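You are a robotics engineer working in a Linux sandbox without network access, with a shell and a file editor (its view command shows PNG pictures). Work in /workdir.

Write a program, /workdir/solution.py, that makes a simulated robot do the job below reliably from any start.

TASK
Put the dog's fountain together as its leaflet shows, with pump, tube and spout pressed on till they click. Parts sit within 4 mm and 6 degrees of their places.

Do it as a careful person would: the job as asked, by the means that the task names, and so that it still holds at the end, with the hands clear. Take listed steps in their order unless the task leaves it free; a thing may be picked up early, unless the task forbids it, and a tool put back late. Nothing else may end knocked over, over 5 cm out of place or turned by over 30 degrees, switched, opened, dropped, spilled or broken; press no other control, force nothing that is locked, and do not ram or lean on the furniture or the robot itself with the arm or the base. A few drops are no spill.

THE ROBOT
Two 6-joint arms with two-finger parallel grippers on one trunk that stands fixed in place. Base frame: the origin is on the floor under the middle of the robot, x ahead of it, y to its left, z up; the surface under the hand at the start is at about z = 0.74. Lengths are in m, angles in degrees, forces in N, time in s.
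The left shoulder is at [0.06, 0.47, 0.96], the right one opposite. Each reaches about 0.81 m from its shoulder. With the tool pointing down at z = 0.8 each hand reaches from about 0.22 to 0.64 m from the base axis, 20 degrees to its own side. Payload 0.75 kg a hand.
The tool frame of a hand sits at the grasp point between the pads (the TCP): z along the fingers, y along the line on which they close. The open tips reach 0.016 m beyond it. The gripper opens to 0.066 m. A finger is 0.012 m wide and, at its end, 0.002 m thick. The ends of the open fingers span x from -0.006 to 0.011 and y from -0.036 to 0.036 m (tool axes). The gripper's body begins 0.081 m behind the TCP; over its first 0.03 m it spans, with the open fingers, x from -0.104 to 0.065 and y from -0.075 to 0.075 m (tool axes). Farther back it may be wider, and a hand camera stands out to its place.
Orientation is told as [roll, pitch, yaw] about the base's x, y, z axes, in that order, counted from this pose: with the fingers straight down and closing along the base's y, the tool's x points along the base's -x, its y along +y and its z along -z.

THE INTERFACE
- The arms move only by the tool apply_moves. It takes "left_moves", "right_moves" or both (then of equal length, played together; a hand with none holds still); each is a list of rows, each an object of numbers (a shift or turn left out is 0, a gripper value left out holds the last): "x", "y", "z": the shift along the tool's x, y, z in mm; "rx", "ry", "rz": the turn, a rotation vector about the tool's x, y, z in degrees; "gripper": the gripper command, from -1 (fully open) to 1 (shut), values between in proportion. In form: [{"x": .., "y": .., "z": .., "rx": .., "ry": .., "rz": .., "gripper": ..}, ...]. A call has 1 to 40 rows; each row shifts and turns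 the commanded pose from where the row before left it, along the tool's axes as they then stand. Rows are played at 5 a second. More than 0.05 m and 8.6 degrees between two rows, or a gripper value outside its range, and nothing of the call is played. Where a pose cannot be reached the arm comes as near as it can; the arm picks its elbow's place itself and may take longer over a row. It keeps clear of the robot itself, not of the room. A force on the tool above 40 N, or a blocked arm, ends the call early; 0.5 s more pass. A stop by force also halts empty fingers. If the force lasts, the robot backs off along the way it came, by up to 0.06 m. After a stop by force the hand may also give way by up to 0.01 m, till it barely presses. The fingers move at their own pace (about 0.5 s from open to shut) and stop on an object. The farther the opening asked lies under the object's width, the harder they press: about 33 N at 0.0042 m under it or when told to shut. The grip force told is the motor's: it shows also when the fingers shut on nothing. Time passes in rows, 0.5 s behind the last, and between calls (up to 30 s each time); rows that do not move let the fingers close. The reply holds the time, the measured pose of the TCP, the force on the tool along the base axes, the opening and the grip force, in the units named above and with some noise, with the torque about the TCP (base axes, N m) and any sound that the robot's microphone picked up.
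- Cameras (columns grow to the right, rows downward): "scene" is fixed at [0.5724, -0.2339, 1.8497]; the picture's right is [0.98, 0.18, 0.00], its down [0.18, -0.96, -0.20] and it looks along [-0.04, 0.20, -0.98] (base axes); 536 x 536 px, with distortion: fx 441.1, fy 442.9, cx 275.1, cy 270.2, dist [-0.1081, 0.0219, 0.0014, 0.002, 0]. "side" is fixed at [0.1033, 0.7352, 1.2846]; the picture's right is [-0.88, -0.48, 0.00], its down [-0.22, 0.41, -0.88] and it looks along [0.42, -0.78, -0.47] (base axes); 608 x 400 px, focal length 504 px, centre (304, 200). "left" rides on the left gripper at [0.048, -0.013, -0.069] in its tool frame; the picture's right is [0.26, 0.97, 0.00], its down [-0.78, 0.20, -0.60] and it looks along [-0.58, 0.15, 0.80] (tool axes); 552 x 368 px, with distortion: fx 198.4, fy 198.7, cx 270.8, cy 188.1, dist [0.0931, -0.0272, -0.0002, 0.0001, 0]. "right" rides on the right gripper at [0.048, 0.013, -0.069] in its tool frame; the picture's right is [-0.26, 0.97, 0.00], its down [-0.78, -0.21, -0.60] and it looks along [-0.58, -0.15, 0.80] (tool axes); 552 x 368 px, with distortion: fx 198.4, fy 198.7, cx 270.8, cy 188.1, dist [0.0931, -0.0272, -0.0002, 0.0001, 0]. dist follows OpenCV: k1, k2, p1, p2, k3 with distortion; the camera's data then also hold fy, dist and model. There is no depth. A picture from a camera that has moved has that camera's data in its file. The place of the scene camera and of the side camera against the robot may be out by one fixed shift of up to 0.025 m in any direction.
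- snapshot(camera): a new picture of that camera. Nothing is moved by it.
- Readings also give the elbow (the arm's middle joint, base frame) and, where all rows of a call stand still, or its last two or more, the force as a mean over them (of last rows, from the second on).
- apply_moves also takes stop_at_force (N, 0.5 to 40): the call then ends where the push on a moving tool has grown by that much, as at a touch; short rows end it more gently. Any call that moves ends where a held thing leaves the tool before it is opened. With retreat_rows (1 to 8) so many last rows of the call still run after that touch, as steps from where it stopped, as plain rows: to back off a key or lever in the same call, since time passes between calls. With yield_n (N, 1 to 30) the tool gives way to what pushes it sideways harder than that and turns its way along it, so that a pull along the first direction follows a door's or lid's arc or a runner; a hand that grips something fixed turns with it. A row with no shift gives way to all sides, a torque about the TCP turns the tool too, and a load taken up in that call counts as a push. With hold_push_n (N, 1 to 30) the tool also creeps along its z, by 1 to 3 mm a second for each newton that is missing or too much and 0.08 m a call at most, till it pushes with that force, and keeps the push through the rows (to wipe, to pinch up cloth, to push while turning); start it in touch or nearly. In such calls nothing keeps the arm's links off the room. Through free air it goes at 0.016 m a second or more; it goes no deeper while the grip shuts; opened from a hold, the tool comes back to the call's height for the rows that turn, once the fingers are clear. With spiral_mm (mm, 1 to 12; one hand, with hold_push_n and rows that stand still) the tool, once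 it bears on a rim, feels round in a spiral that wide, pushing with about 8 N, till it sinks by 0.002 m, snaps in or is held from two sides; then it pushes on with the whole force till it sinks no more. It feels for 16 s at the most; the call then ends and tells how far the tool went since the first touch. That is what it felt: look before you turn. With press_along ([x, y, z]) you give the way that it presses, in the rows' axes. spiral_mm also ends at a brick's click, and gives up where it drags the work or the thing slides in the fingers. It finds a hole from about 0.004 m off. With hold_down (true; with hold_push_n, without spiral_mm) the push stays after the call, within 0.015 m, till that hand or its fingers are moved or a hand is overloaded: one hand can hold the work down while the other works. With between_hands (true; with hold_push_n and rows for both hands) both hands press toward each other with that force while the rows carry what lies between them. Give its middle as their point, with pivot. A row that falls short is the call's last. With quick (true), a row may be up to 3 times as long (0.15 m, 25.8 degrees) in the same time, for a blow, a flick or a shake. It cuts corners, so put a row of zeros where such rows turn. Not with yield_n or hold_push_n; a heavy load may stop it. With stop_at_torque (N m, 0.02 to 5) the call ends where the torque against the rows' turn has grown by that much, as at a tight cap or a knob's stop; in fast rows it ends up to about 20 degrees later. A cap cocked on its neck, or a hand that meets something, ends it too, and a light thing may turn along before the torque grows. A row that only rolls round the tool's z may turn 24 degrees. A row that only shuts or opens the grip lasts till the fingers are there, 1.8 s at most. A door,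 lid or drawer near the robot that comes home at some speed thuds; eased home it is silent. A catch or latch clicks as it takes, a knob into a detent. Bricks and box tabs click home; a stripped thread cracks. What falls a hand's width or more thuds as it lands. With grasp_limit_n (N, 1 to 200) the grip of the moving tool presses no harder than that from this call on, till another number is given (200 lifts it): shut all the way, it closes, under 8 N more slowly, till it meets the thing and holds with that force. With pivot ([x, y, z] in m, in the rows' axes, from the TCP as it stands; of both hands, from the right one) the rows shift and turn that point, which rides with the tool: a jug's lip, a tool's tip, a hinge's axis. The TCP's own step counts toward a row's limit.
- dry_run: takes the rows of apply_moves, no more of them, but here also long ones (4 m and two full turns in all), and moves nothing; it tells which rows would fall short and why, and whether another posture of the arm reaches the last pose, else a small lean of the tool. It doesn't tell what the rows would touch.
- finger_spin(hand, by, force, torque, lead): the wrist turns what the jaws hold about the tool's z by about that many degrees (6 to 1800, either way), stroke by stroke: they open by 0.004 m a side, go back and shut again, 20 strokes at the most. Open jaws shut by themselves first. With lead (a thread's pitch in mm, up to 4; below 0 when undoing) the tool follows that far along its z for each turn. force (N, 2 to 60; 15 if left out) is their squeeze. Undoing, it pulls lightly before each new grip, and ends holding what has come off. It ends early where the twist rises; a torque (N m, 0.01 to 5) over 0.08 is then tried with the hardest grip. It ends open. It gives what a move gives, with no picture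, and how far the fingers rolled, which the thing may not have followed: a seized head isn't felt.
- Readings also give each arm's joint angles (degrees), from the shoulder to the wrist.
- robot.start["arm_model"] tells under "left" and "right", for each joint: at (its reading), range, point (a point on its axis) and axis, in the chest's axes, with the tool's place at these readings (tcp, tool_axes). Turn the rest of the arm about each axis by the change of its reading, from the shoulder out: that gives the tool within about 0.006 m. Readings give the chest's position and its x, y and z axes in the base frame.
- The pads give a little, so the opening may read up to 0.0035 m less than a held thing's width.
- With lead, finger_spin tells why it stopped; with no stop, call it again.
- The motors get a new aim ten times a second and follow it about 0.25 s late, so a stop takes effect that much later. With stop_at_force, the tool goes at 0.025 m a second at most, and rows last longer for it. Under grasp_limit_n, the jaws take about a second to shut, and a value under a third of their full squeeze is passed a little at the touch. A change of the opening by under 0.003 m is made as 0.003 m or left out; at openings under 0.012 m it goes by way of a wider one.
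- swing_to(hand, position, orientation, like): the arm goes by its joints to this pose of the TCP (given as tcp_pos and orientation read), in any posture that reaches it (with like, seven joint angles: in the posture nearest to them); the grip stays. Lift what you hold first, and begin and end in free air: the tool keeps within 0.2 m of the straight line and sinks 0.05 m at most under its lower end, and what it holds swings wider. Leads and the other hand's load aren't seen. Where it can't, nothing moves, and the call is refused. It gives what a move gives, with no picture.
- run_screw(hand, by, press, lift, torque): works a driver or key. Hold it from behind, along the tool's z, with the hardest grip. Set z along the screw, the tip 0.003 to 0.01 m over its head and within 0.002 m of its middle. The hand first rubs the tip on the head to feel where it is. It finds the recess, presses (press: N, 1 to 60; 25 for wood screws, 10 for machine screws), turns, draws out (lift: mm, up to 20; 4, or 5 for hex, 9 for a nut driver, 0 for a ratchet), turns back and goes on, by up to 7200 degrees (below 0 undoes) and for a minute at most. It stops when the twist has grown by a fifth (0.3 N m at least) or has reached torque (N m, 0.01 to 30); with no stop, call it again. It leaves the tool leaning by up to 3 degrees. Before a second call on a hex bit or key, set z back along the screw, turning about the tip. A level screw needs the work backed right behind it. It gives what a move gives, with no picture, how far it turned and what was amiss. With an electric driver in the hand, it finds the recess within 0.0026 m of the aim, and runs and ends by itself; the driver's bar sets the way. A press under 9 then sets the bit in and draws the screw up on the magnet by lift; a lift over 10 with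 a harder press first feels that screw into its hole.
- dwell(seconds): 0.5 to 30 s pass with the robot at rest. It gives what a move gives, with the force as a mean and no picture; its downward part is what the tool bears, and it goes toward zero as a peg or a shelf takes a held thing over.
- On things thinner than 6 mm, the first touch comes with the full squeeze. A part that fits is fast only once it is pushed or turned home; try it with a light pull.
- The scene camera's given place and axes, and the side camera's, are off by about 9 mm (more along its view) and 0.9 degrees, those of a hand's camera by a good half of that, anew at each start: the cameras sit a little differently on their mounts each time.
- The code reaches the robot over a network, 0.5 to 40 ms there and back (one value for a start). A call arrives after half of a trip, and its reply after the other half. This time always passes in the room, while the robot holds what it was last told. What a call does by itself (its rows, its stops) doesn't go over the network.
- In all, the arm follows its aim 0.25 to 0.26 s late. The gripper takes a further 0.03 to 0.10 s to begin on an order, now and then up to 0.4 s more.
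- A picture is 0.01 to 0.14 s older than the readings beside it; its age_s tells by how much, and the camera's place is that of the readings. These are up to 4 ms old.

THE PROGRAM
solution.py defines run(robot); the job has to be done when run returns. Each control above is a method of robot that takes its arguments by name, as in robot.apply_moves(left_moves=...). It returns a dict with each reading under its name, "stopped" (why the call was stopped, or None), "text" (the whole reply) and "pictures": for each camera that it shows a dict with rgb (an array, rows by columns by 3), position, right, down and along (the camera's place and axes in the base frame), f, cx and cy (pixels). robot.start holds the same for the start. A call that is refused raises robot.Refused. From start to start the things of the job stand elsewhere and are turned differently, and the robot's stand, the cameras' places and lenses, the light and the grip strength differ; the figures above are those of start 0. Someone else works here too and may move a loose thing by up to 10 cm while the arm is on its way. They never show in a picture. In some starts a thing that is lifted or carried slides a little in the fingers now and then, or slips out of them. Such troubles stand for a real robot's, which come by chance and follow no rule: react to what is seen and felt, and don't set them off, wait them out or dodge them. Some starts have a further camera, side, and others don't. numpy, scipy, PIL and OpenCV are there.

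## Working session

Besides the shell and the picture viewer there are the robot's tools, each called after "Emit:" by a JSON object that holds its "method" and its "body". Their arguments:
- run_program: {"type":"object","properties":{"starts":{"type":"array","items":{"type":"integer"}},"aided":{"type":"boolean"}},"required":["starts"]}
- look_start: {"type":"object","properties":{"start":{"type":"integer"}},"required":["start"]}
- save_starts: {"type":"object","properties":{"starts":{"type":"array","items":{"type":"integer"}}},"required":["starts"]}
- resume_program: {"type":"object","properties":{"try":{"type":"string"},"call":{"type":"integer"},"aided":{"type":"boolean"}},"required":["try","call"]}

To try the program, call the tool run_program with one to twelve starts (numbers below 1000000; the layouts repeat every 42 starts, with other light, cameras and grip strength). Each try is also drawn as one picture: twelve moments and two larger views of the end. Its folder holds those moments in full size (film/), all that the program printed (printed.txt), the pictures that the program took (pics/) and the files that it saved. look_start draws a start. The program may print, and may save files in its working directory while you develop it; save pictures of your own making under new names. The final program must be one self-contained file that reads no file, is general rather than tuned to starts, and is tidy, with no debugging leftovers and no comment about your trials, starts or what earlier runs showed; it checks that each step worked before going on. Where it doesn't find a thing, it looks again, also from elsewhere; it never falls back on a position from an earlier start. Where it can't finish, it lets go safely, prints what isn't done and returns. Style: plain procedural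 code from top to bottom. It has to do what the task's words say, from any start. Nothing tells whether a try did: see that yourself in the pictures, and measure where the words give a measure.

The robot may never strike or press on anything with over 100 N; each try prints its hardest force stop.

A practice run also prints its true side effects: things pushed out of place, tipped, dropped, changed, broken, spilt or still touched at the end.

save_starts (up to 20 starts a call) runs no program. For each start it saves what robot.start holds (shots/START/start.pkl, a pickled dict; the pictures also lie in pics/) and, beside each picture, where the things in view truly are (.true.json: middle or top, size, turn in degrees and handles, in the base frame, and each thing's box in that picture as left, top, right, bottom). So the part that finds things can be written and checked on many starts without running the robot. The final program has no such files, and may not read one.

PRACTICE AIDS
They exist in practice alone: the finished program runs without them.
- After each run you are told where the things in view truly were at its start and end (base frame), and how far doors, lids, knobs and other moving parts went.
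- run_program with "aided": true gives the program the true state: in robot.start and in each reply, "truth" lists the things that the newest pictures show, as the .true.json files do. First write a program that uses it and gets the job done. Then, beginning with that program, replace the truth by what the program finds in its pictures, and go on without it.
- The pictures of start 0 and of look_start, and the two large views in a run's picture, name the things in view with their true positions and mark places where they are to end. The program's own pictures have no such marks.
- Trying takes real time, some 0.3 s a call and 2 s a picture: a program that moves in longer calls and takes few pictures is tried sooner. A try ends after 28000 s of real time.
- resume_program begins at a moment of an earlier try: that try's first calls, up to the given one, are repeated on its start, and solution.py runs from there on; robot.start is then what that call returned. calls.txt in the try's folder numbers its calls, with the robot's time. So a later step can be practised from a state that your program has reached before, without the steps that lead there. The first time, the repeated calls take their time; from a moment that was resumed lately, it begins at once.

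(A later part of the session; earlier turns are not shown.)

```bash
cd /workdir/work; cat src/p0* src/p1* src/p2*
```

```text
"""Puts the dog's fountain together: pump, foam ring, tube, tray, two filters, plate and spout.

Lengths are in metres and angles in radians. A pose is a 4 x 4 matrix in the base frame.
"""
from itertools import chain
from types import SimpleNamespace

import cv2
import numpy as np

DEG = np.pi / 180
MM = 0.001
HANDS = ("left", "right")

# All that the program knows; run() fills it in.
world = SimpleNamespace()


class Trouble(Exception):
    """A step did not work out."""


# ---------------------------------------------------------------- geometry

def turn(vector):
    return cv2.Rodrigues(np.array(vector, float))[0]


def turn_vector(matrix):
    return cv2.Rodrigues(np.ascontiguousarray(matrix))[0].ravel()


def about_x(angle):
    c, s = np.cos(angle), np.sin(angle)
    return np.array([[1, 0, 0], [0, c, -s], [0, s, c]])


def about_y(angle):
    c, s = np.cos(angle), np.sin(angle)
    return np.array([[c, 0, s], [0, 1, 0], [-s, 0, c]])


def about_z(angle):
    c, s = np.cos(angle), np.sin(angle)
    return np.array([[c, -s, 0], [s, c, 0], [0, 0, 1]])


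def pose_of(position, axes=None):
    pose = np.eye(4)
    pose[:3, 3] = position
    if axes is not None:
        pose[:3, :3] = axes
    return pose


def inverse(pose):
    return pose_of(-pose[:3, :3].T @ pose[:3, 3], pose[:3, :3].T)


def apply(pose, points):
    return np.asarray(points) @ pose[:3, :3].T + pose[:3, 3]


def shifted(pose, shift):
    moved = pose.copy()
    moved[..., :3, 3] += shift
    return moved


def raised(pose, height):
    return shifted(pose, [0, 0, height])


def unit(vectors):
    return vectors / (np.linalg.norm(vectors, axis=-1, keepdims=True) + 1e-12)


def wrap(angle, period=2 * np.pi):
    return (angle + period / 2) % period - period / 2


def yaw_of(pose):
    return np.arctan2(pose[1, 0], pose[0, 0])


def tilt_of(pose):
    return np.arccos(np.clip(pose[2, 2], -1, 1))


def pose_from(step):
    """The pose of a small step: three shifts and a rotation vector."""
    return pose_of(step[:3], turn(step[3:]))


def step_from(pose):
    return np.r_[pose[:3, 3], turn_vector(pose[:3, :3])]


def adjoint(pose):
    """Carries a small step from the frame that the pose describes into the frame that it is given in."""
    x, y, z = pose[:3, 3]
    matrix = np.zeros((6, 6))
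    matrix[:3, :3] = matrix[3:, 3:] = pose[:3, :3]
    matrix[:3, 3:] = np.array([[0, -z, y], [z, 0, -x], [-y, x, 0]]) @ pose[:3, :3]
    return matrix


def squared(axes):
    """The rotation nearest to a matrix."""
    left, _, right = np.linalg.svd(axes)
    return left @ right


def between(first, second, share):
    swing = turn_vector(second[:3, :3] @ first[:3, :3].T)
    return pose_of(first[:3, 3] + share * (second[:3, 3] - first[:3, 3]), turn(share * swing) @ first[:3, :3])


def gap_between(first, second):
    """Distance and angle from one pose to another."""
    cosine = (np.sum(first[:3, :3] * second[:3, :3]) - 1) / 2
    return np.linalg.norm(first[:3, 3] - second[:3, 3]), np.arccos(np.clip(cosine, -1, 1))

# ---------------------------------------------------------------- the arms

SHOULDER = {"left": np.array([0.06, 0.47, 0.96]), "right": np.array([0.06, -0.47, 0.96])}
UPPER_ARM, FOREARM, HAND_LENGTH = 0.3058, 0.300, 0.1997
REACH = 0.594                                        # from shoulder to wrist, with the elbow still bent
STIFFNESS = np.array([43, 265, 227, 10.4, 37, 10.4])  # of the joints, N m per radian
POINTING_DOWN = np.diag([-1.0, 1.0, -1.0])
OPEN = 0.066
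TIP = 0.016                                          # the fingertips reach this far beyond the TCP


def links(hand, q):
    """The tool's pose at the joint angles q, with the axis of each joint and a point on it."""
    waist = about_z(q[0])
    fore = waist @ about_y(q[1] + q[2])
    rolled = fore @ about_z(q[3])
    axes = rolled @ about_y(q[4]) @ about_z(q[5])
    elbow = SHOULDER[hand] + UPPER_ARM * (waist @ about_y(q[1]))[:, 2]
    wrist = elbow + FOREARM * fore[:, 2]
    joint_axes = np.array([waist[:, 2], waist[:, 1], waist[:, 1], fore[:, 2], rolled[:, 1], axes[:, 2]])
    points = np.array([SHOULDER[hand], SHOULDER[hand], elbow, wrist, wrist, wrist])
    return pose_of(wrist + HAND_LENGTH * axes[:, 2], axes), joint_axes, points


def wrist_at(hand, pose):
    """From the shoulder to the wrist; this and the next functions also take whole arrays of poses."""
    return pose[..., :3, 3] - HAND_LENGTH * pose[..., :3, 2] - SHOULDER[hand]


def solve_joints(hand, pose):
    x, y, z = np.moveaxis(wrist_at(hand, pose), -1, 0)
    elbow = np.arccos(np.clip((x * x + y * y + z * z - UPPER_ARM ** 2 - FOREARM ** 2) / (2 * UPPER_ARM * FOREARM), -1, 1))
    waist = np.arctan2(y, x)
    shoulder = np.arctan2(np.hypot(x, y), z) - np.arctan2(FOREARM * np.sin(elbow), UPPER_ARM + FOREARM * np.cos(elbow))
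    x, y, z = np.moveaxis(pose[..., :3, :3], (-2, -1), (0, 1))
    x, y = x * np.cos(waist) + y * np.sin(waist), y * np.cos(waist) - x * np.sin(waist)
    x, z = x * np.cos(shoulder + elbow) - z * np.sin(shoulder + elbow), z * np.cos(shoulder + elbow) + x * np.sin(shoulder + elbow)
    return np.stack([waist, shoulder, elbow, np.arctan2(y[2], x[2]), np.arccos(np.clip(z[2], -1, 1)), np.arctan2(z[1], -z[0])], axis=-1)


def joints_for(hand, pose):
    """The joint readings at which the tool truly has this pose."""
    error = world.arms[hand].error
    return solve_joints(hand, shifted(pose, -error[6:9])) - error[:6]


def stretch(hand, pose):
    """The distance from the shoulder to the wrist that a pose asks for, as the arm reads it."""
    error = world.arms[hand].error
    beyond = np.linalg.norm(wrist_at(hand, pose) - error[6:9], axis=-1) - UPPER_ARM - FOREARM
    elbow = joints_for(hand, pose)[..., 2]
    return np.sqrt(UPPER_ARM ** 2 + FOREARM ** 2 + 2 * UPPER_ARM * FOREARM * np.cos(elbow)) + np.maximum(beyond, 0)


def reachable(hand, pose):
    _, shoulder, _, roll, pitch, spin = np.moveaxis(joints_for(hand, pose) / DEG, -1, 0)
    length = stretch(hand, pose)
    return (0.24 < length) & (length < REACH) & (shoulder < 78) & (abs(roll) < 80) & (14 < pitch) & (pitch < 120) & (abs(spin) < 160)


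def tool_pose(hand, q=None):
    """Where the tool truly is, given what has been learnt of the arm's errors."""
    arm = world.arms[hand]
    return shifted(links(hand, (arm.q if q is None else q) + arm.error[:6])[0], arm.error[6:9])


def jacobian(hand, q, point):
    """Shift and turn of a point that rides with the tool, per radian of each joint."""
    error = world.arms[hand].error
    _, axes, points = links(hand, q + error[:6])
    return np.hstack([np.cross(axes, point - error[6:9] - points), axes]).T


def within_reach(hand, pose):
    """The pose, drawn toward the shoulder as far as needed."""
    inward = -unit(wrist_at(hand, pose) * [1, 1, 0])
    for _ in range(4):
        pose = shifted(pose, inward * max(0, stretch(hand, pose) - REACH))
    return pose


def bearing(hand, point):
    return np.arctan2(point[1] - SHOULDER[hand][1], point[0] - SHOULDER[hand][0])


def hand_axes(heading, lean=0.0):
    """Tool axes with the jaws closing level and across the heading, the fingers leaning along it."""
    return about_z(heading) @ about_y(-lean) @ POINTING_DOWN


def listen(reply):
    world.clicks += any(line.startswith("heard") and ("snap" in line or "click" in line) for line in reply["text"].splitlines())


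def take_readings(reply):
    for hand, arm in world.arms.items():
        roll, pitch, yaw = np.array(reply[hand + "_orientation"]) * DEG
        axes = about_z(yaw) @ about_y(pitch) @ about_x(roll) @ POINTING_DOWN
        arm.q = solve_joints(hand, pose_of(reply[hand + "_tcp_pos"], axes))
        arm.angles = reply[hand + "_joint angles"]
        arm.width = reply[hand + "_gripper_width"]
        arm.force = np.array(reply.get(hand + "_mean force", reply[hand + "_wrist_force"]))
    listen(reply)


def leads(hand, q):
    """How far the command has to lead each joint when it turns backward (row 0) or forward (row 1)."""
    upper, fore = np.sin(q[1]), np.sin(q[1] + q[2])
    return world.arms[hand].trim + DEG * np.array([
        [-0.25, -0.25 - 1.55 * upper - 0.76 * fore, -1.15, -0.08, -0.1, -0.3],
        [0.2, 0.1 - 0.62 * upper - 0.1 * fore, -0.12, 0.08, 0.1, 0.3]])


def play(hand, commands, rest=0):
    """Send joint commands as rows of apply_moves."""
    arm = world.arms[hand]
    poses, width = [links(hand, arm.command)[0]], arm.width
    for command in commands:
        first, goal = poses[-1], links(hand, command)[0]
        distance, angle = gap_between(first, goal)
        count = int(max(distance / 0.048, angle / (8.3 * DEG))) + 1
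        poses += [between(first, goal, (i + 1) / count) for i in range(count)]
    steps = [step_from(inverse(first) @ second) / np.repeat([MM, DEG], 3) for first, second in zip(poses, poses[1:])]
    rows = [dict(zip(("x", "y", "z", "rx", "ry", "rz"), step.tolist())) for step in steps] + [{}] * rest
    for first in range(0, len(rows), 40):
        reply = world.robot.apply_moves(**{hand + "_moves": rows[first:first + 40]})
        take_readings(reply)
        if reply["stopped"]:
            arm.command, arm.adrift = arm.q.copy(), True
            if "left the tool" in reply["stopped"] and abs(arm.width - width) < 3 * MM:
                # The jaws have not shut, so the part may only have crept; the next picture will tell.
                nearest = np.argmin([np.abs(command - arm.q).sum() for command in commands])
                return play(hand, commands[nearest:], rest)
            if "measured" not in reply["stopped"]:
                anchor(hand)
            raise Trouble(f"the {hand} arm {reply['stopped']}")
    arm.command = np.array(commands[-1])


def anchor(hand):
    """Swing to where the arm is, in free air; its command, which a stop sets adrift, is then known exactly."""
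    arm = world.arms[hand]
    command = arm.q + leads(hand, arm.q).mean(0)
    pose = links(hand, command)[0]
    axes = pose[:3, :3] @ POINTING_DOWN
    angles = np.array([np.arctan2(axes[2, 1], axes[2, 2]), -np.arcsin(axes[2, 0]), yaw_of(axes)]) / DEG
    take_readings(world.robot.swing_to(hand=hand, position=pose[:3, 3].tolist(), orientation=angles.tolist(),
                                       like=list(arm.angles)))
    arm.command, arm.adrift = command, False


def follow(hand, poses, rest=0):
    """Go through poses, with each joint's command leading by its friction and sag."""
    arm = world.arms[hand]
    commands, last = [], arm.q
    for pose in poses:
        q = joints_for(hand, pose)
        moving = np.abs(q - last) > 0.12 * DEG
        arm.forward = np.where(moving, q > last, arm.forward)
        last = np.where(moving, q, last)
        lead = leads(hand, q)
        commands.append(q + np.where(arm.forward, lead[1], lead[0]))
    play(hand, commands, rest)


def straight(first, second, step=0.03):
    distance, angle = gap_between(first, second)
    count = int(max(distance / step, angle / (6 * DEG))) + 1
    return [between(first, second, (i + 1) / count) for i in range(count)]


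def glide(hand, goal, step=0.03):
    follow(hand, [within_reach(hand, pose) for pose in straight(tool_pose(hand), goal, step)])


def nudge(hand, goal, point, lift=True, free=True):
    """One fine correction of a point on the tool. The wrist has little friction and does the sideways
    part; the shoulder does the height; waist and elbow rest."""
    arm = world.arms[hand]
    now = tool_pose(hand)
    miss = apply(goal, point) - apply(now, point)
    twist = turn_vector(goal[:3, :3] @ now[:3, :3].T)[2]
    rates = jacobian(hand, arm.q, apply(now, point))
    used, rows = ([1, 3, 4, 5], [0, 1, 2, 5]) if lift else ([3, 4, 5], [0, 1, 5])
    wanted = arm.q.copy()
    wanted[used] += np.linalg.solve(rates[rows][:, used], np.r_[miss, 0, 0, twist][rows])
    lead = leads(hand, arm.q)
    command = wanted + lead.mean(0)
    if lift:
        arm.forward[1] = wanted[1] > arm.q[1]
        command[1] = wanted[1] + lead[int(arm.forward[1]), 1]
    # The robot ignores very small changes of its aim; a short roll to and fro makes it take them.
    play(hand, [command + [0, 0, 0, 0, 0, 1.3 * DEG], command])
    if free:
        off = np.clip(wanted - arm.q, -0.6 * DEG, 0.6 * DEG)
        arm.trim += off * [0.5, 0, 0.5, 0.2, 0.2, 0.2]
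        arm.trim[int(arm.forward[1]), 1] += 0.4 * off[1] * lift
        arm.trim = np.clip(arm.trim, -DEG, DEG)


def settle(hand, goal, point, across, height=1.5 * MM, twist=2 * DEG):
    """Correct until a point on the tool is where the goal has it."""
    arm = world.arms[hand]
    for attempt in range(12):
        now = tool_pose(hand)
        miss = apply(goal, point) - apply(now, point)
        off = joints_for(hand, goal) - arm.q
        if attempt < 3 and max(abs(off[0]) / 0.4, abs(off[2]) / 0.8) > DEG:
            follow(hand, [goal])
            off = np.clip(joints_for(hand, goal) - arm.q, -DEG, DEG)
            arm.trim[arm.forward[:3].astype(int), [0, 1, 2]] += 0.5 * off[:3]
        elif np.hypot(miss[0], miss[1]) > across or abs(miss[2]) > height or abs(yaw_of(goal @ inverse(now))) > twist:
            nudge(hand, goal, point, lift=abs(miss[2]) > 0.7 * height)
        else:
            return True
    return False


def sink(hand, goal, point, floor):
    """Go down over the goal in short steps, to the height `floor` above it or till something bears the hand.
    Returns the height at which it came to rest."""
    def height():
        return (apply(tool_pose(hand), point) - apply(goal, point))[2]

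    stalls = 0
    while stalls < 3 and (before := height()) > floor + 1.5 * MM:
        step = min(before - floor, 7 * MM) if stalls == 0 else (3 + 3.5 * stalls) * MM
        nudge(hand, raised(goal, before - step), point, free=False)
        stalls = 0 if before - height() > min(step / 3, 1.5 * MM) else stalls + 1
    return height()


def bear_down(hand, goal, point, force, rest=1):
    """Push straight down through a point on the tool, wherever its height has come to be."""
    arm = world.arms[hand]
    now = apply(tool_pose(hand), point)
    q = joints_for(hand, raised(goal, now[2] - apply(goal, point)[2]))
    q[[0, 2]] = arm.q[[0, 2]]
    rates = jacobian(hand, q, apply(tool_pose(hand, q), point))
    miss = np.r_[apply(goal, point)[:2], now[2]] - apply(tool_pose(hand, q), point)
    q[[1, 3, 4]] += np.linalg.solve(rates[:3, [1, 3, 4]], miss)
    lead = leads(hand, q)
    command = q + lead.mean(0) - force * rates[2] / STIFFNESS
    command[1] += (lead[1, 1] - lead[0, 1]) / 2
    play(hand, [command], rest)


def set_jaws(hand, width, **limit):
    arm = world.arms[hand]
    q, command, row = arm.q, arm.command, {"gripper": float(np.clip(1 - 2 * width / OPEN, -1, 1))}
    reply = world.robot.apply_moves(**{hand + "_moves": [row]}, **limit)
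    take_readings(reply)
    if reply["stopped"]:
        arm.command, arm.adrift = q, True
        play(hand, [command])
# ---------------------------------------------------------------- the shapes of the parts

CELL, RIM = 0.25 * MM, 45 * MM                       # grid and margin of the distance tables
ANY, DARK, BLUE, INDIGO = np.array([[0, 0, 0], [1, 0, 0], [0, 1, 0], [0, 0.8, 0.7]])


def lathe(profile, core=(0, 0), at=(0, 0)):
    """A profile swept round a rectangle, or round a point if the core is left out; all in mm.

    The profile lists radius and height, outward along the foot and back along the top. Letters mark the
    corners that show in pictures: o as the outline, in the part's own tone; s as an outline in any tone;
    w as the edge of a darker wall; h as the edge of a darker middle. A single corner is a mere marking.
    """
    corners = [item.split() for item in profile.split(",")]
    radius, height = np.array([corner[:2] for corner in corners], float).T * MM
    core = np.array(core) * MM
    count = int(np.clip(radius.max() / (2.5 * MM), 2, 9))
    bases, angles = [], []
    for quarter, signs in enumerate(([1, 1], [-1, 1], [-1, -1], [1, -1])):
        first, last = core * signs, core * [-signs[1], signs[0]]
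        length = int(min(np.linalg.norm(last - first) / (6.5 * MM), 24))
        bases += [first] * count + [first + (last - first) * (i + 0.5) / length for i in range(length)]
        angles += [quarter + (i + 0.5) / count for i in range(count)] + [quarter + 1] * length
    angles = np.array(angles) * np.pi / 2
    body = SimpleNamespace(radius=radius, height=height, core=core, at=np.array(at) * MM, table=None,
                           marks=["".join(corner[2:]) for corner in corners],
                           bases=np.c_[np.array(bases) + np.array(at) * MM, 0 * angles],
                           outward=np.c_[np.cos(angles), np.sin(angles), 0 * angles])
    if len(corners) > 1:
        solid = np.zeros((int((height.max() + 2 * RIM) / CELL), int((radius.max() + 2 * RIM) / CELL)), np.uint8)
        polygon = (np.c_[np.where(radius > 0, radius, -RIM), height] + RIM) / CELL
        cv2.fillPoly(solid, [np.round(polygon).astype(np.int32)], 1)
        body.table = CELL * (cv2.distanceTransform(1 - solid, cv2.DIST_L2, 5) - cv2.distanceTransform(solid, cv2.DIST_L2, 5))
    return body


def shape(tone, *bodies):
    """A part, with its origin in the middle of its foot."""
    main = bodies[0]
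    return SimpleNamespace(tone=tone, bodies=bodies, core=main.core, radius=main.radius.max(), round=not main.core.any(),
                           hull=np.concatenate(main.bases + main.radius.max() * main.outward + np.array([[[0, 0, 0]], [[0, 0, main.height.max()]]])),
                           flesh=main.bases + main.radius.mean() * main.outward + [0, 0, main.height.mean()],
                           half=main.core + main.radius.max(), height=max(body.height.max() for body in bodies))


SHAPES = {
    "basin": shape(BLUE, lathe("0 0, 13 0.5, 16.3 3, 16.6 73.3 ow, 15.7 74.6 o, 13.6 75, 12.6 74 w, 12.6 6, 0 6", (88.3, 58.3)),
                   lathe("20.4 6 w, 24.6 6 w, 24.3 10 w, 21.5 9.3 w"),
                   lathe("0 38, 1 38, 1 46, 0 46", (6, 40), (94, 0)), lathe("0 38, 1 38, 1 46, 0 46", (6, 40), (-94, 0))),
    "pump": shape(DARK, lathe("0 0, 19.9 0.6 o, 19.9 27.8 o, 18.1 29.7 o, 5.3 30 sw, 5.2 39 s, 4.3 39.7 s, 0 40")),
    "ring": shape(INDIGO, lathe("20.8 1.5 o, 22 0, 26.5 0 o, 28.8 1.7 o, 28.8 19.8 o, 26.5 22 o, 22 22, 20.8 20.4 ow")),
    "tube": shape(ANY, lathe("5.7 0 h, 8 0 o, 8 76 ow, 5.7 75.6 h")),
    "tray": shape(ANY, lathe("0 0, 11 0, 10.9 17.9 ow, 8.5 17.8 w, 8.5 4.4, 0 4.4", (87, 57)),
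                  lathe("9.4 4.4, 15 4.7 w, 14.6 23.9 w, 9.4 23.9 h"),
                  *[lathe("27.5 4.4, 30 4.4, 29.9 7.6 w, 27.8 7 w", at=(x, 0)) for x in (-56, 56)],
                  *[lathe("1.5 4.8 h", (0, 14.5), (x + 7 * i, 0)) for x in (-56, 56) for i in range(-2, 3)]),
    "filter": shape(DARK, lathe("0 0, 25.9 0.5 o, 26 14.1 o, 0 14.4"), lathe("21.9 15.2 h")),
    "plate": shape(ANY, lathe("0 0, 9 0, 9 7, 16.2 6.9 o, 16.5 9.9 o, 0 10", (89.6, 59.6)),
                   lathe("10 10, 15.9 10.1 sw, 15.7 24.6 sw, 9.8 24.5 h"),
                   *[lathe("2.5 10 h", at=(x, 18 * i)) for x in (-85, 85) for i in range(-2, 3)]),
    "cap": shape(BLUE, lathe("8.3 0, 12.6 0 o, 12.6 10.3 o, 20.6 10.3 o, 20.9 20 o, 19.3 21.8 o, 12 25.3 o, 4 26.6 o, 0 26.6, 0 10, 8.3 10"),
                 lathe("3.4 26.7 h")),
    "board": shape(-BLUE, lathe("0 -10, 1 -10 o, 1 0 o, 0 0", (164, 429))),
    "peg": shape(ANY, lathe("0 0, 5.5 0, 5.5 8, 0 8")),
}


def distance_to(kind, points):
    """From points in a part's own frame to its surface; below zero inside."""
    nearest = np.full(points.shape[:-1], RIM)
    for body in SHAPES[kind].bodies:
        if body.table is not None:
            radius = np.hypot(np.maximum(np.abs(points[..., 0] - body.at[0]) - body.core[0], 0),
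                              np.maximum(np.abs(points[..., 1] - body.at[1]) - body.core[1], 0))
            rows = np.clip((points[..., 2] + RIM) / CELL + 0.5, 0, body.table.shape[0] - 1).astype(int)
            columns = np.minimum((radius + RIM) / CELL + 0.5, body.table.shape[1] - 1).astype(int)
            nearest = np.minimum(nearest, body.table[rows, columns])
    return nearest


def lying(kind, point, tilt, heading):
    """The pose of a round part that leans toward a heading, with its middle over a point on the floor."""
    form, axes = SHAPES[kind], about_z(heading) @ about_y(tilt)
    lowest = min(np.min(body.height * np.cos(tilt) - body.radius * np.sin(tilt)) for body in form.bodies)
    return pose_of(point - np.r_[axes[:2, 2] * form.height / 2, lowest], axes)


def beyond_footprint(kind, pose, points):
    """How far points lie outside of an upright part, seen from above."""
    form = SHAPES[kind]
    over = np.abs((points[..., :2] - pose[:2, 3]) @ about_z(yaw_of(pose))[:2, :2]) - form.core
    return np.linalg.norm(np.maximum(over, 0), axis=-1) + np.minimum(over.max(-1), 0) - form.radius


def blocked(kind, points, eye, margin):
    """Which of the points a part hides from the eye, all in its own frame."""
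    form = SHAPES[kind]
    rays = eye - points + 1e-9
    bounds = (np.array([np.r_[-form.half, 0] - margin, np.r_[form.half, form.height] + margin])[:, None] - points) / rays
    first, last = np.maximum(bounds.min(0).max(1), 0), np.minimum(bounds.max(0).min(1), 1)
    hidden = first < last
    if hidden.any():
        count = int(((last - first) * np.linalg.norm(rays, axis=1))[hidden].max() / (1.6 * MM)) + 2
        shares = np.linspace(first[hidden], last[hidden], count)[..., None]
        hidden[hidden] = distance_to(kind, points[hidden] + shares * rays[hidden]).min(0) < margin
    return hidden


def edge_samples(points, tangents, sides, tone):
    """Rows of: a point, the edge's direction there, the side away from the tone, the tone."""
    return np.stack(np.broadcast_arrays(points, tangents, sides, tone), axis=1)


def edges_of(kind, eye):
    """Samples of the edges that a part shows to an eye, in its own frame."""
    form, up, samples = SHAPES[kind], np.array([0, 0, 1.0]), []
    for body in form.bodies:
        points = body.bases + body.radius[:, None, None] * body.outward + body.height[:, None, None] * up
        tangents = np.cross(up, body.outward)
        slopes = unit(np.c_[np.roll(body.height, -1) - body.height, body.radius - np.roll(body.radius, -1)])
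        normals = slopes[:, :1, None] * body.outward + slopes[:, 1:, None] * up
        facing = np.sum(normals * unit(eye - points), axis=2)
        for i, marks in enumerate(body.marks):
            wall = i if abs(slopes[i, 0]) > abs(slopes[i - 1, 0]) else i - 1
            tone = form.tone if "o" in marks else ANY
            if "o" in marks or "s" in marks:
                samples.append(edge_samples(points[i], tangents, normals[i] + normals[i - 1], tone)[facing[i] * facing[i - 1] < 0])
            if "w" in marks:
                away = points[i] - points[(i + 1) % len(points) if wall == i else wall]
                samples.append(edge_samples(points[i], tangents, unit(away), DARK)[facing[wall] > 0.25])
            if "h" in marks and (slopes[i, 1] + slopes[i - 1, 1] < 0) == (eye[2] < body.height[i]):
                samples.append(edge_samples(points[i], tangents, body.outward, DARK))
            if ("o" in marks or "s" in marks) and body.marks[(i + 1) % len(points)] and slopes[i, 0] > 0.1:
                # Where a side wall turns away from the eye.
                for j in np.flatnonzero(facing[i] * np.roll(facing[i], 1) < 0):
                    share = facing[i, j] / (facing[i, j] - facing[i, j - 1])
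                    outward = unit(body.outward[j] * (1 - share) + body.outward[j - 1] * share)
                    first, last = body.bases[j] + body.radius[i:i + 2, None] * outward + body.height[i:i + 2, None] * up
                    count = int(np.linalg.norm(last - first) / (3.5 * MM)) + 1
                    line = first + (last - first) * (np.arange(count)[:, None] + 0.5) / count
                    samples.append(edge_samples(line, unit(last - first), slopes[i, 0] * outward + slopes[i, 1] * up, tone))
    samples = np.concatenate(samples)
    return samples[~blocked(kind, samples[:, 0], eye, -0.6 * MM)]


# Cross sections of a finger in mm: z, x from and to, y from and to (counted from the face of its tip).
FINGER = np.array([(16, -3.3, 7.8, 0, 2), (-13, -11, 11, 1.9, 17), (-38, -18, 21, 3.5, 27.5), (-50, -22, 27, 4, 28),
                   (-62, -23, 26, 4.5, 27), (-76, -23, 22, 5, 26)]) * MM


def finger_corners(width):
    """By finger, cross section and corner, in the tool's frame."""
    z, x0, x1, y0, y1 = FINGER.T
    corners = np.array([[x0, y0, z], [x1, y0, z], [x1, y1, z], [x0, y1, z]]).transpose(2, 0, 1) + [0, width / 2, 0]
    return np.array([corners, corners * [1, -1, 1]])


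def finger_edges(width):
    """Samples of the fingers' outline as their own camera sees it."""
    samples = []
    for corners, sign in zip(finger_corners(width), (1, -1)):
        for first, last, side, count in ((corners[0, 2], corners[1, 2], (1, sign, 0), 14), (corners[0, 0], corners[0, 1], (0, -sign, 0), 8),
                                         (corners[0, 0], corners[2, 0], (0, -sign, 0), 14)):
            line = first + (last - first) * np.linspace(0.1, 0.9, count)[:, None]
            samples.append(edge_samples(line, unit(last - first), np.array(side, float), DARK))
    return np.concatenate(samples)
```

```bash
cd /workdir/work; cat src/p3* src/p4*
```

```text
# ---------------------------------------------------------------- fitting shapes to pictures

SCATTER = np.random.default_rng(0).normal(size=(4000, 6)).clip(-3, 3) * 1.2


def project(view, points):
    """Pixels of points in the camera's frame."""
    k1, k2, p1, p2, k3 = view.distortion
    depth = np.maximum(points[..., 2], 1e-3)
    x, y = points[..., 0] / depth, points[..., 1] / depth
    r2 = np.minimum(x * x + y * y, 3.0)
    scale = 1 + r2 * (k1 + r2 * (k2 + r2 * k3))
    return np.stack([x * scale + 2 * p1 * x * y + p2 * (r2 + 2 * x * x),
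                     y * scale + 2 * p2 * x * y + p1 * (r2 + 2 * y * y)], axis=-1) * view.focal + view.centre


def pixel_indices(view, pixels):
    rows, columns = view.covered.shape
    return (np.clip(pixels[..., 1] + 0.5, 0, rows - 1).astype(int), np.clip(pixels[..., 0] + 0.5, 0, columns - 1).astype(int))


def view_from(camera, picture):
    """A picture made ready for fitting: how dark, how blue and how red it is at each pixel."""
    rgb = cv2.GaussianBlur(picture["rgb"].astype(np.float32), (0, 0), 0.6)
    grey = rgb.mean(2)
    level = cv2.GaussianBlur(grey, (0, 0), 3) + 70
    tones = np.dstack([-grey, (rgb[..., 2] - rgb[..., :2].mean(2)) * 1.3, (rgb[..., 0] - rgb[..., 1]) * 0.7])
    tones[..., 1:] *= (level / (grey + 70))[..., None]
    axes = squared(np.array([picture["right"], picture["down"], picture["along"]]).T)
    view = SimpleNamespace(camera=camera, rgb=rgb, tones=tones, level=level, given=pose_of(picture["position"], axes),
                           focal=np.array([picture["f"], picture.get("fy", picture["f"])]),
                           centre=np.array([picture["cx"], picture["cy"]]), distortion=picture.get("dist", np.zeros(5)),
                           grain=np.median(np.abs(tones[:, 2:] - tones[:, :-2]), axis=(0, 1)),
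                           white=np.percentile(rgb[::3, ::3], 92, axis=(0, 1)), slopes={}, q=None)
    if camera in HANDS:
        view.q, view.width = world.arms[camera].q.copy(), world.arms[camera].width
    cover(view, 3)
    return view


def cover(view, margin):
    """Mark the picture's border and the pixels that the hand's own fingers take up."""
    covered = np.zeros(view.level.shape, np.uint8)
    if view.camera in HANDS and margin:
        for corners in apply(inverse(mount(view.camera)), finger_corners(view.width)):
            for first, last in zip(corners[:-2], corners[1:]):
                pixels = project(view, np.linspace(first, last, 4).reshape(-1, 3)).clip(-3000, 3000)
                cv2.fillConvexPoly(covered, cv2.convexHull(np.round(pixels).astype(np.int32)), 1)
        covered = cv2.dilate(covered, np.ones((2 * margin + 1, 2 * margin + 1), np.uint8))
    view.covered = np.pad(covered[3:-3, 3:-3], 3, constant_values=1) > 0


def trace(view, edges, pose):
    """Pixels and normals of edge samples, and how far each moves along its normal for a step of the pose."""
    points = apply(pose, edges[:, 0])
    pixels = project(view, points)
    rates = (project(view, points[:, None] + 1e-5 * pose[:3, :3].T) - pixels[:, None]) / 1e-5
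    along, side = np.einsum("nki,nij->knj", edges[:, 1:3], rates)
    normals = unit(along[:, ::-1] * [1, -1])
    normals *= np.where(np.sum(normals * side, axis=1) < 0, -1, 1)[:, None]
    shifts = np.einsum("nij,nj->ni", rates, normals)
    return pixels, normals, np.hstack([shifts, np.cross(edges[:, 0], shifts)])


def strength(changes, tones):
    """How much a change of the tones across an edge looks as it should."""
    return np.where(tones.any(-1), -np.sum(changes * tones, axis=-1), np.linalg.norm(changes, axis=-1))


def nearest_edges(view, pixels, normals, tones, reach):
    """Offset along each normal to the best edge within reach, and how clear that edge is (0 to 1)."""
    offsets = np.arange(-reach - 1.5, reach + 1.6, 0.5)
    lines = pixels[:, None] + offsets[:, None] * normals[:, None]
    sideways = 1.3 * normals[:, None, ::-1] * [1, -1]
    values = sum(cv2.remap(view.tones, (lines + side * sideways).astype(np.float32), None, cv2.INTER_LINEAR,
                           borderMode=cv2.BORDER_REPLICATE) for side in (-1, 0, 1)) / 3
    power, offsets = strength(values[:, 4:] - values[:, :-4], tones[:, None]), offsets[2:-2]
    peaks = np.zeros(power.shape, bool)
    peaks[:, 1:-1] = (power[:, 1:-1] >= power[:, 2:]) & (power[:, 1:-1] > power[:, :-2])
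    best = np.clip(np.argmax(peaks * power * np.exp(-(offsets / reach) ** 2), axis=1), 1, len(offsets) - 2)
    each = np.arange(len(best))
    before, top, after = power[each, best - 1], power[each, best], power[each, best + 1]
    offset = offsets[best] + 0.25 * np.clip((before - after) / np.minimum(before - 2 * top + after, -1e-6), -1, 1)
    faint = 1.5 * strength(-view.grain * np.where(tones.any(1)[:, None], tones, 1), tones)
    faint = faint + 0.015 * view.level[pixel_indices(view, pixels)]
    free = ~view.covered[pixel_indices(view, pixels + offset[:, None] * normals)]
    return offset, peaks[each, best] * free * np.clip(top / faint - 0.8, 0, 1)


def search(view, edges, pose, spread, keep):
    """Try many steps of a pose, scattered by their covariance. Returns the best few and their coarseness in pixels."""
    edges = edges[::len(edges) // 130 + 1]
    pixels, normals, rates = trace(view, edges, pose)
    doubt = np.sqrt(np.mean(np.sum(rates @ spread * rates, axis=1)))
    blur = 1 if doubt < 9 else 2 if doubt < 18 else 4
    if blur not in view.slopes:
        smooth = cv2.GaussianBlur(view.tones, (0, 0), blur)
        view.slopes[blur] = np.stack(np.gradient(smooth, axis=(1, 0)), axis=-1) * (blur / view.level * ~view.covered)[..., None, None]
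    steps = SCATTER[:int(np.clip(60 * (doubt / blur) ** 2, 60, len(SCATTER)))] @ np.linalg.cholesky(spread).T
    steps[0] = 0
    points = edges[:, 0] + steps[:, None, :3] + np.cross(steps[:, None, 3:], edges[:, 0])
    slopes = view.slopes[blur][pixel_indices(view, project(view, apply(pose, points)))]
    across = strength(np.einsum("cntk,nk->cnt", slopes, normals), edges[:, 3])
    along = np.abs(strength(np.einsum("cntk,nk->cnt", slopes, normals[:, ::-1] * [1, -1]), edges[:, 3]))
    scores = np.mean((np.maximum(across, 0) - 0.5 * along) / (np.abs(across) + along + 0.025), axis=1)
    found = []
    for _ in range(keep):
        best = np.argmax(scores)
        found.append((scores[best], pose @ pose_from(steps[best])))
        scores[np.mean(np.abs((steps - steps[best]) @ rates.T), axis=1) < 1.5 * blur] = -1
    return [item for item in found if item[0] > max(0, 0.6 * found[0][0])], blur


def refine(view, edges, pose, guess, spread, blur):
    """Draw a pose onto the edges in the picture. Returns it with the share and the number of the samples
    that match, and with the information that the edges hold about it."""
    prior = np.linalg.inv(spread)
    leeway = max(1, 0.7 * MM * view.focal[0] / np.linalg.norm(pose[:3, 3]))   # what the shape's own errors make in pixels
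    for reach in [reach * leeway for reach in (10, 7, 5, 3.5, 2.5, 2, 2) if reach <= 2 + 2 * blur]:
        pixels, normals, rates = trace(view, edges, pose)
        offsets, clear = nearest_edges(view, pixels, normals, edges[:, 3], reach)
        drift, step = step_from(inverse(guess) @ pose), np.zeros(6)
        for scale in (0.6, 0.4, 0.3, 0.3):
            weights = clear / (1 + ((offsets - rates @ step) / (scale * reach)) ** 2) ** 2
            weights /= leeway ** 2
            information = rates.T * weights @ rates
            step = np.linalg.solve(information + prior, rates.T @ (weights * offsets) - prior @ drift)
        pose = pose @ pose_from(step)
    matched = np.sum(clear * np.exp(-((offsets - rates @ step) / leeway) ** 2))
    shown = np.sum(~view.covered[pixel_indices(view, pixels)])
    return SimpleNamespace(pose=pose, guess=guess, share=matched / (shown + 4), matched=matched, information=information)


def match(view, edges_at, guesses, spread, keep=3):
    """The best fit near any of the guessed poses in the camera's frame, or None if too little would show."""
    starts, fits = [], []
    for guess in guesses:
        edges = edges_at(guess)
        if np.sum(~view.covered[pixel_indices(view, project(view, apply(guess, edges[:, 0])))]) >= 12:
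            found, blur = search(view, edges, guess, spread, 3)
            starts += [(score, pose, guess, edges, blur) for score, pose in found]
    for _, pose, guess, edges, blur in sorted(starts, key=lambda start: -start[0])[:keep]:
        fit = refine(view, edges, pose, guess, 4 * spread, blur)
        if gap_between(fit.pose, guess)[0] > 4 * MM and len(edges := edges_at(fit.pose)) >= 12:
            fit = refine(view, edges, fit.pose, guess, 4 * spread, 1)
        fits.append(fit)
    return max(fits, key=lambda fit: fit.share * fit.matched ** 0.3, default=None)
# ---------------------------------------------------------------- what is where
#
# A stay is a thing at rest in one place: in the room, on the basin or in a hand. A sighting is its pose
# in one picture. All sightings together give the stays' poses and the errors of arms and cameras.

BOARD_TOP = 0.750
ARM_DOUBT = np.r_[np.array([1.2, 0.6, 0.6, 3, 3, 3]) * DEG,   # joints
                  np.array([7, 7, 3]) * MM,                   # shoulder's place
                  [4.5 * MM] * 3, [0.4 * DEG] * 3]            # camera on its mount
SCENE_DOUBT = np.r_[[18 * MM] * 3, [1.0 * DEG] * 3]
CAMERA_COLUMNS = {"left": np.arange(15), "right": np.arange(15, 30), "scene": np.arange(30, 36)}


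def doubt(across, height, tilt, yaw):
    """Standard deviations of a pose, from mm and degrees."""
    return np.array([across * MM, across * MM, height * MM, tilt * DEG, tilt * DEG, yaw * DEG])


def mount(hand):
    """The hand's camera in the tool's frame."""
    return world.arms[hand].mount @ pose_from(world.arms[hand].error[9:])


def camera_pose(view):
    if view.camera in HANDS:
        return tool_pose(view.camera, view.q) @ mount(view.camera)
    return view.given @ pose_from(world.scene_error)


def kind_of(name):
    return name.split()[-1]


def new_stay(name, pose, deviation, base=None):
    """From now on the thing is taken to be here; the pose is given in the frame of its base."""
    stay = SimpleNamespace(name=name, kind=kind_of(name), pose=pose, guess=pose, deviation=deviation, base=base, seen=False,
                           columns=36 + 6 * len(world.stays) + np.arange(6))
    world.stays.append(stay)
    world.parts[name] = stay
    world.spread = np.pad(world.spread, (0, 6))
    world.spread[stay.columns, stay.columns] = deviation ** 2
    return stay


def place_of(name):
    stay = world.parts[name]
    if stay.base is None:
        return stay.pose
    return (tool_pose(stay.base) if stay.base in HANDS else place_of(stay.base)) @ stay.pose


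def predict(view, stay, carrier):
    """A stay's pose in a camera's frame, and its rates of change with the unknowns in the given columns."""
    hand, columns = view.camera, [CAMERA_COLUMNS[view.camera]]
    if hand in HANDS and (stay is None or stay.base == hand):
        pose = inverse(mount(hand)) @ (np.eye(4) if stay is None else stay.pose)
        rates = [np.zeros((6, 9)), -adjoint(inverse(pose))]
    else:
        place = stay.pose if carrier is None else carrier.pose @ stay.pose
        pose, rates = inverse(camera_pose(view)) @ place, []
        if hand in HANDS:
            moves = np.hstack([jacobian(hand, view.q, np.zeros(3)), np.eye(6, 3)])
            rates.append(-adjoint(inverse(place)) @ moves)
        rates.append(-adjoint(inverse(pose)))
    if stay is not None:
        rates.append(np.eye(6))
        columns.append(stay.columns)
    if carrier is not None:
        rates.append(adjoint(inverse(stay.pose)))
        columns.append(carrier.columns)
    return pose, np.hstack(rates), np.concatenate(columns)


def carrier_of(stay):
    return world.parts.get(stay.base)


def record(view, stay, fit):
    """Keep a sighting, trusted no further than the shapes and the arm's model deserve."""
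    size = SHAPES[stay.kind].half.min() if stay else 0.03
    ray = inverse(fit.pose)[:3, 3]
    noise = np.diag(np.r_[[0.3 * MM if view.camera in HANDS else 1.5 * MM] * 3, [0.1 * DEG + 0.3 * MM / size] * 3] ** 2)
    noise[:3, :3] += np.outer(ray, ray) * ((0.3 * MM + 0.2 * np.linalg.norm(ray) / view.focal[0]) / size) ** 2
    information = np.linalg.solve(np.eye(6) + fit.information @ noise, fit.information)
    world.sightings.append(SimpleNamespace(view=SimpleNamespace(camera=view.camera, q=view.q, given=view.given), stay=stay,
                                           carrier=stay and carrier_of(stay), pose=fit.pose, information=information))


def solve(rounds=3):
    """Least squares over all sightings; one that disagrees with the rest counts for less."""
    for number in range(rounds):
        errors = [world.arms[hand].error for hand in HANDS] + [world.scene_error]
        weights = np.concatenate([ARM_DOUBT, ARM_DOUBT, SCENE_DOUBT] + [stay.deviation for stay in world.stays]) ** -2
        pull = -weights * np.concatenate(errors + [step_from(inverse(stay.guess) @ stay.pose) for stay in world.stays])
        normal = np.diag(weights)
        for sighting in world.sightings:
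            pose, rates, columns = predict(sighting.view, sighting.stay, sighting.carrier)
            miss = step_from(inverse(pose) @ sighting.pose)
            fresh = not hasattr(sighting, "trust")
            sighting.trust = 1 if fresh else 1 / (1 + miss @ sighting.information @ miss / 20)
            weighted = sighting.trust * rates.T @ sighting.information
            normal[np.ix_(columns, columns)] += weighted @ rates
            pull[columns] += weighted @ miss
        step = np.linalg.solve(normal, pull)
        for error, columns in zip(errors, CAMERA_COLUMNS.values()):
            error += step[columns]
        for stay in world.stays:
            stay.pose = stay.pose @ pose_from(step[stay.columns])
    world.spread = np.linalg.inv(normal)


def shown_edges(view, name, pose):
    """The edges of a thing at this pose in the camera's frame that no other thing hides."""
    eye = inverse(pose)[:3, 3]
    edges = edges_of(kind_of(name), eye)
    if name == "ring" and name in world.parts and (stay := world.parts[name]).base in HANDS:
        # Nipped by the jaws, the ring is an oval.
        across = stay.pose[1, :3]
        edges[:, 0] -= np.outer(edges[:, 0] @ across, across) * max(0, 1 - world.arms[stay.base].width / 0.0568)
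    edges = edges[apply(pose, edges[:, 0])[:, 2] > 0.015]
    for other, stay in world.parts.items():
        if other not in (name, "board", "peg"):
            frame = inverse(place_of(other)) @ (place_of(name) if {name, other} <= {"basin", *world.done} else camera_pose(view) @ pose)
            edges = edges[~blocked(stay.kind, apply(frame, edges[:, 0]), apply(frame, eye), 0.5 * MM)]
    return edges


def sight(view, name, slack=doubt(0.7, 0.7, 0.4, 0.4)):
    """Look for a thing near where it should be; returns the fit if it is there."""
    stay = world.parts[name]
    guess, rates, columns = predict(view, stay, carrier_of(stay))
    spread = rates @ world.spread[np.ix_(columns, columns)] @ rates.T
    if SHAPES[stay.kind].round:
        spread[5] = spread[:, 5] = 0
    fit = match(view, lambda pose: shown_edges(view, name, pose), [guess], spread + np.diag(slack ** 2))
    if fit:
        miss = step_from(inverse(guess) @ fit.pose)
        fit.surprise = miss @ np.linalg.solve(np.eye(6) + fit.information @ (spread + np.diag(doubt(0.7, 1, 1, 0.5) ** 2)), fit.information) @ miss
    return fit if fit and fit.share > 0.45 else None


def sight_fingers(view):
    """The fingers show where the camera sits on the hand."""
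    guess, rates, columns = predict(view, None, None)
    spread = rates @ world.spread[np.ix_(columns, columns)] @ rates.T + np.diag(doubt(0.3, 0.3, 0.2, 0.2) ** 2)
    cover(view, 0)
    fit = match(view, lambda pose: finger_edges(view.width), [guess], spread)
    if fit and fit.share > 0.5:
        record(view, None, fit)
        solve()
    view.slopes.clear()
    cover(view, 3)
    return fit


def start_knowledge(start):
    world.arms = {hand: SimpleNamespace(error=np.zeros(15), trim=np.zeros((2, 6)), forward=np.ones(6, bool), adrift=False)
                  for hand in HANDS}
    world.scene_error, world.clicks, world.done = np.zeros(6), 0, []
    world.parts, world.stays, world.sightings, world.refuted = {}, [], [], []
    world.spread = np.diag(np.r_[ARM_DOUBT, ARM_DOUBT, SCENE_DOUBT] ** 2)
    take_readings(start)
    for hand, arm in world.arms.items():
        picture = start["pictures"][hand]
        axes = squared(np.array([picture["right"], picture["down"], picture["along"]]).T)
        arm.mount = inverse(tool_pose(hand)) @ pose_of(picture["position"], axes)
```

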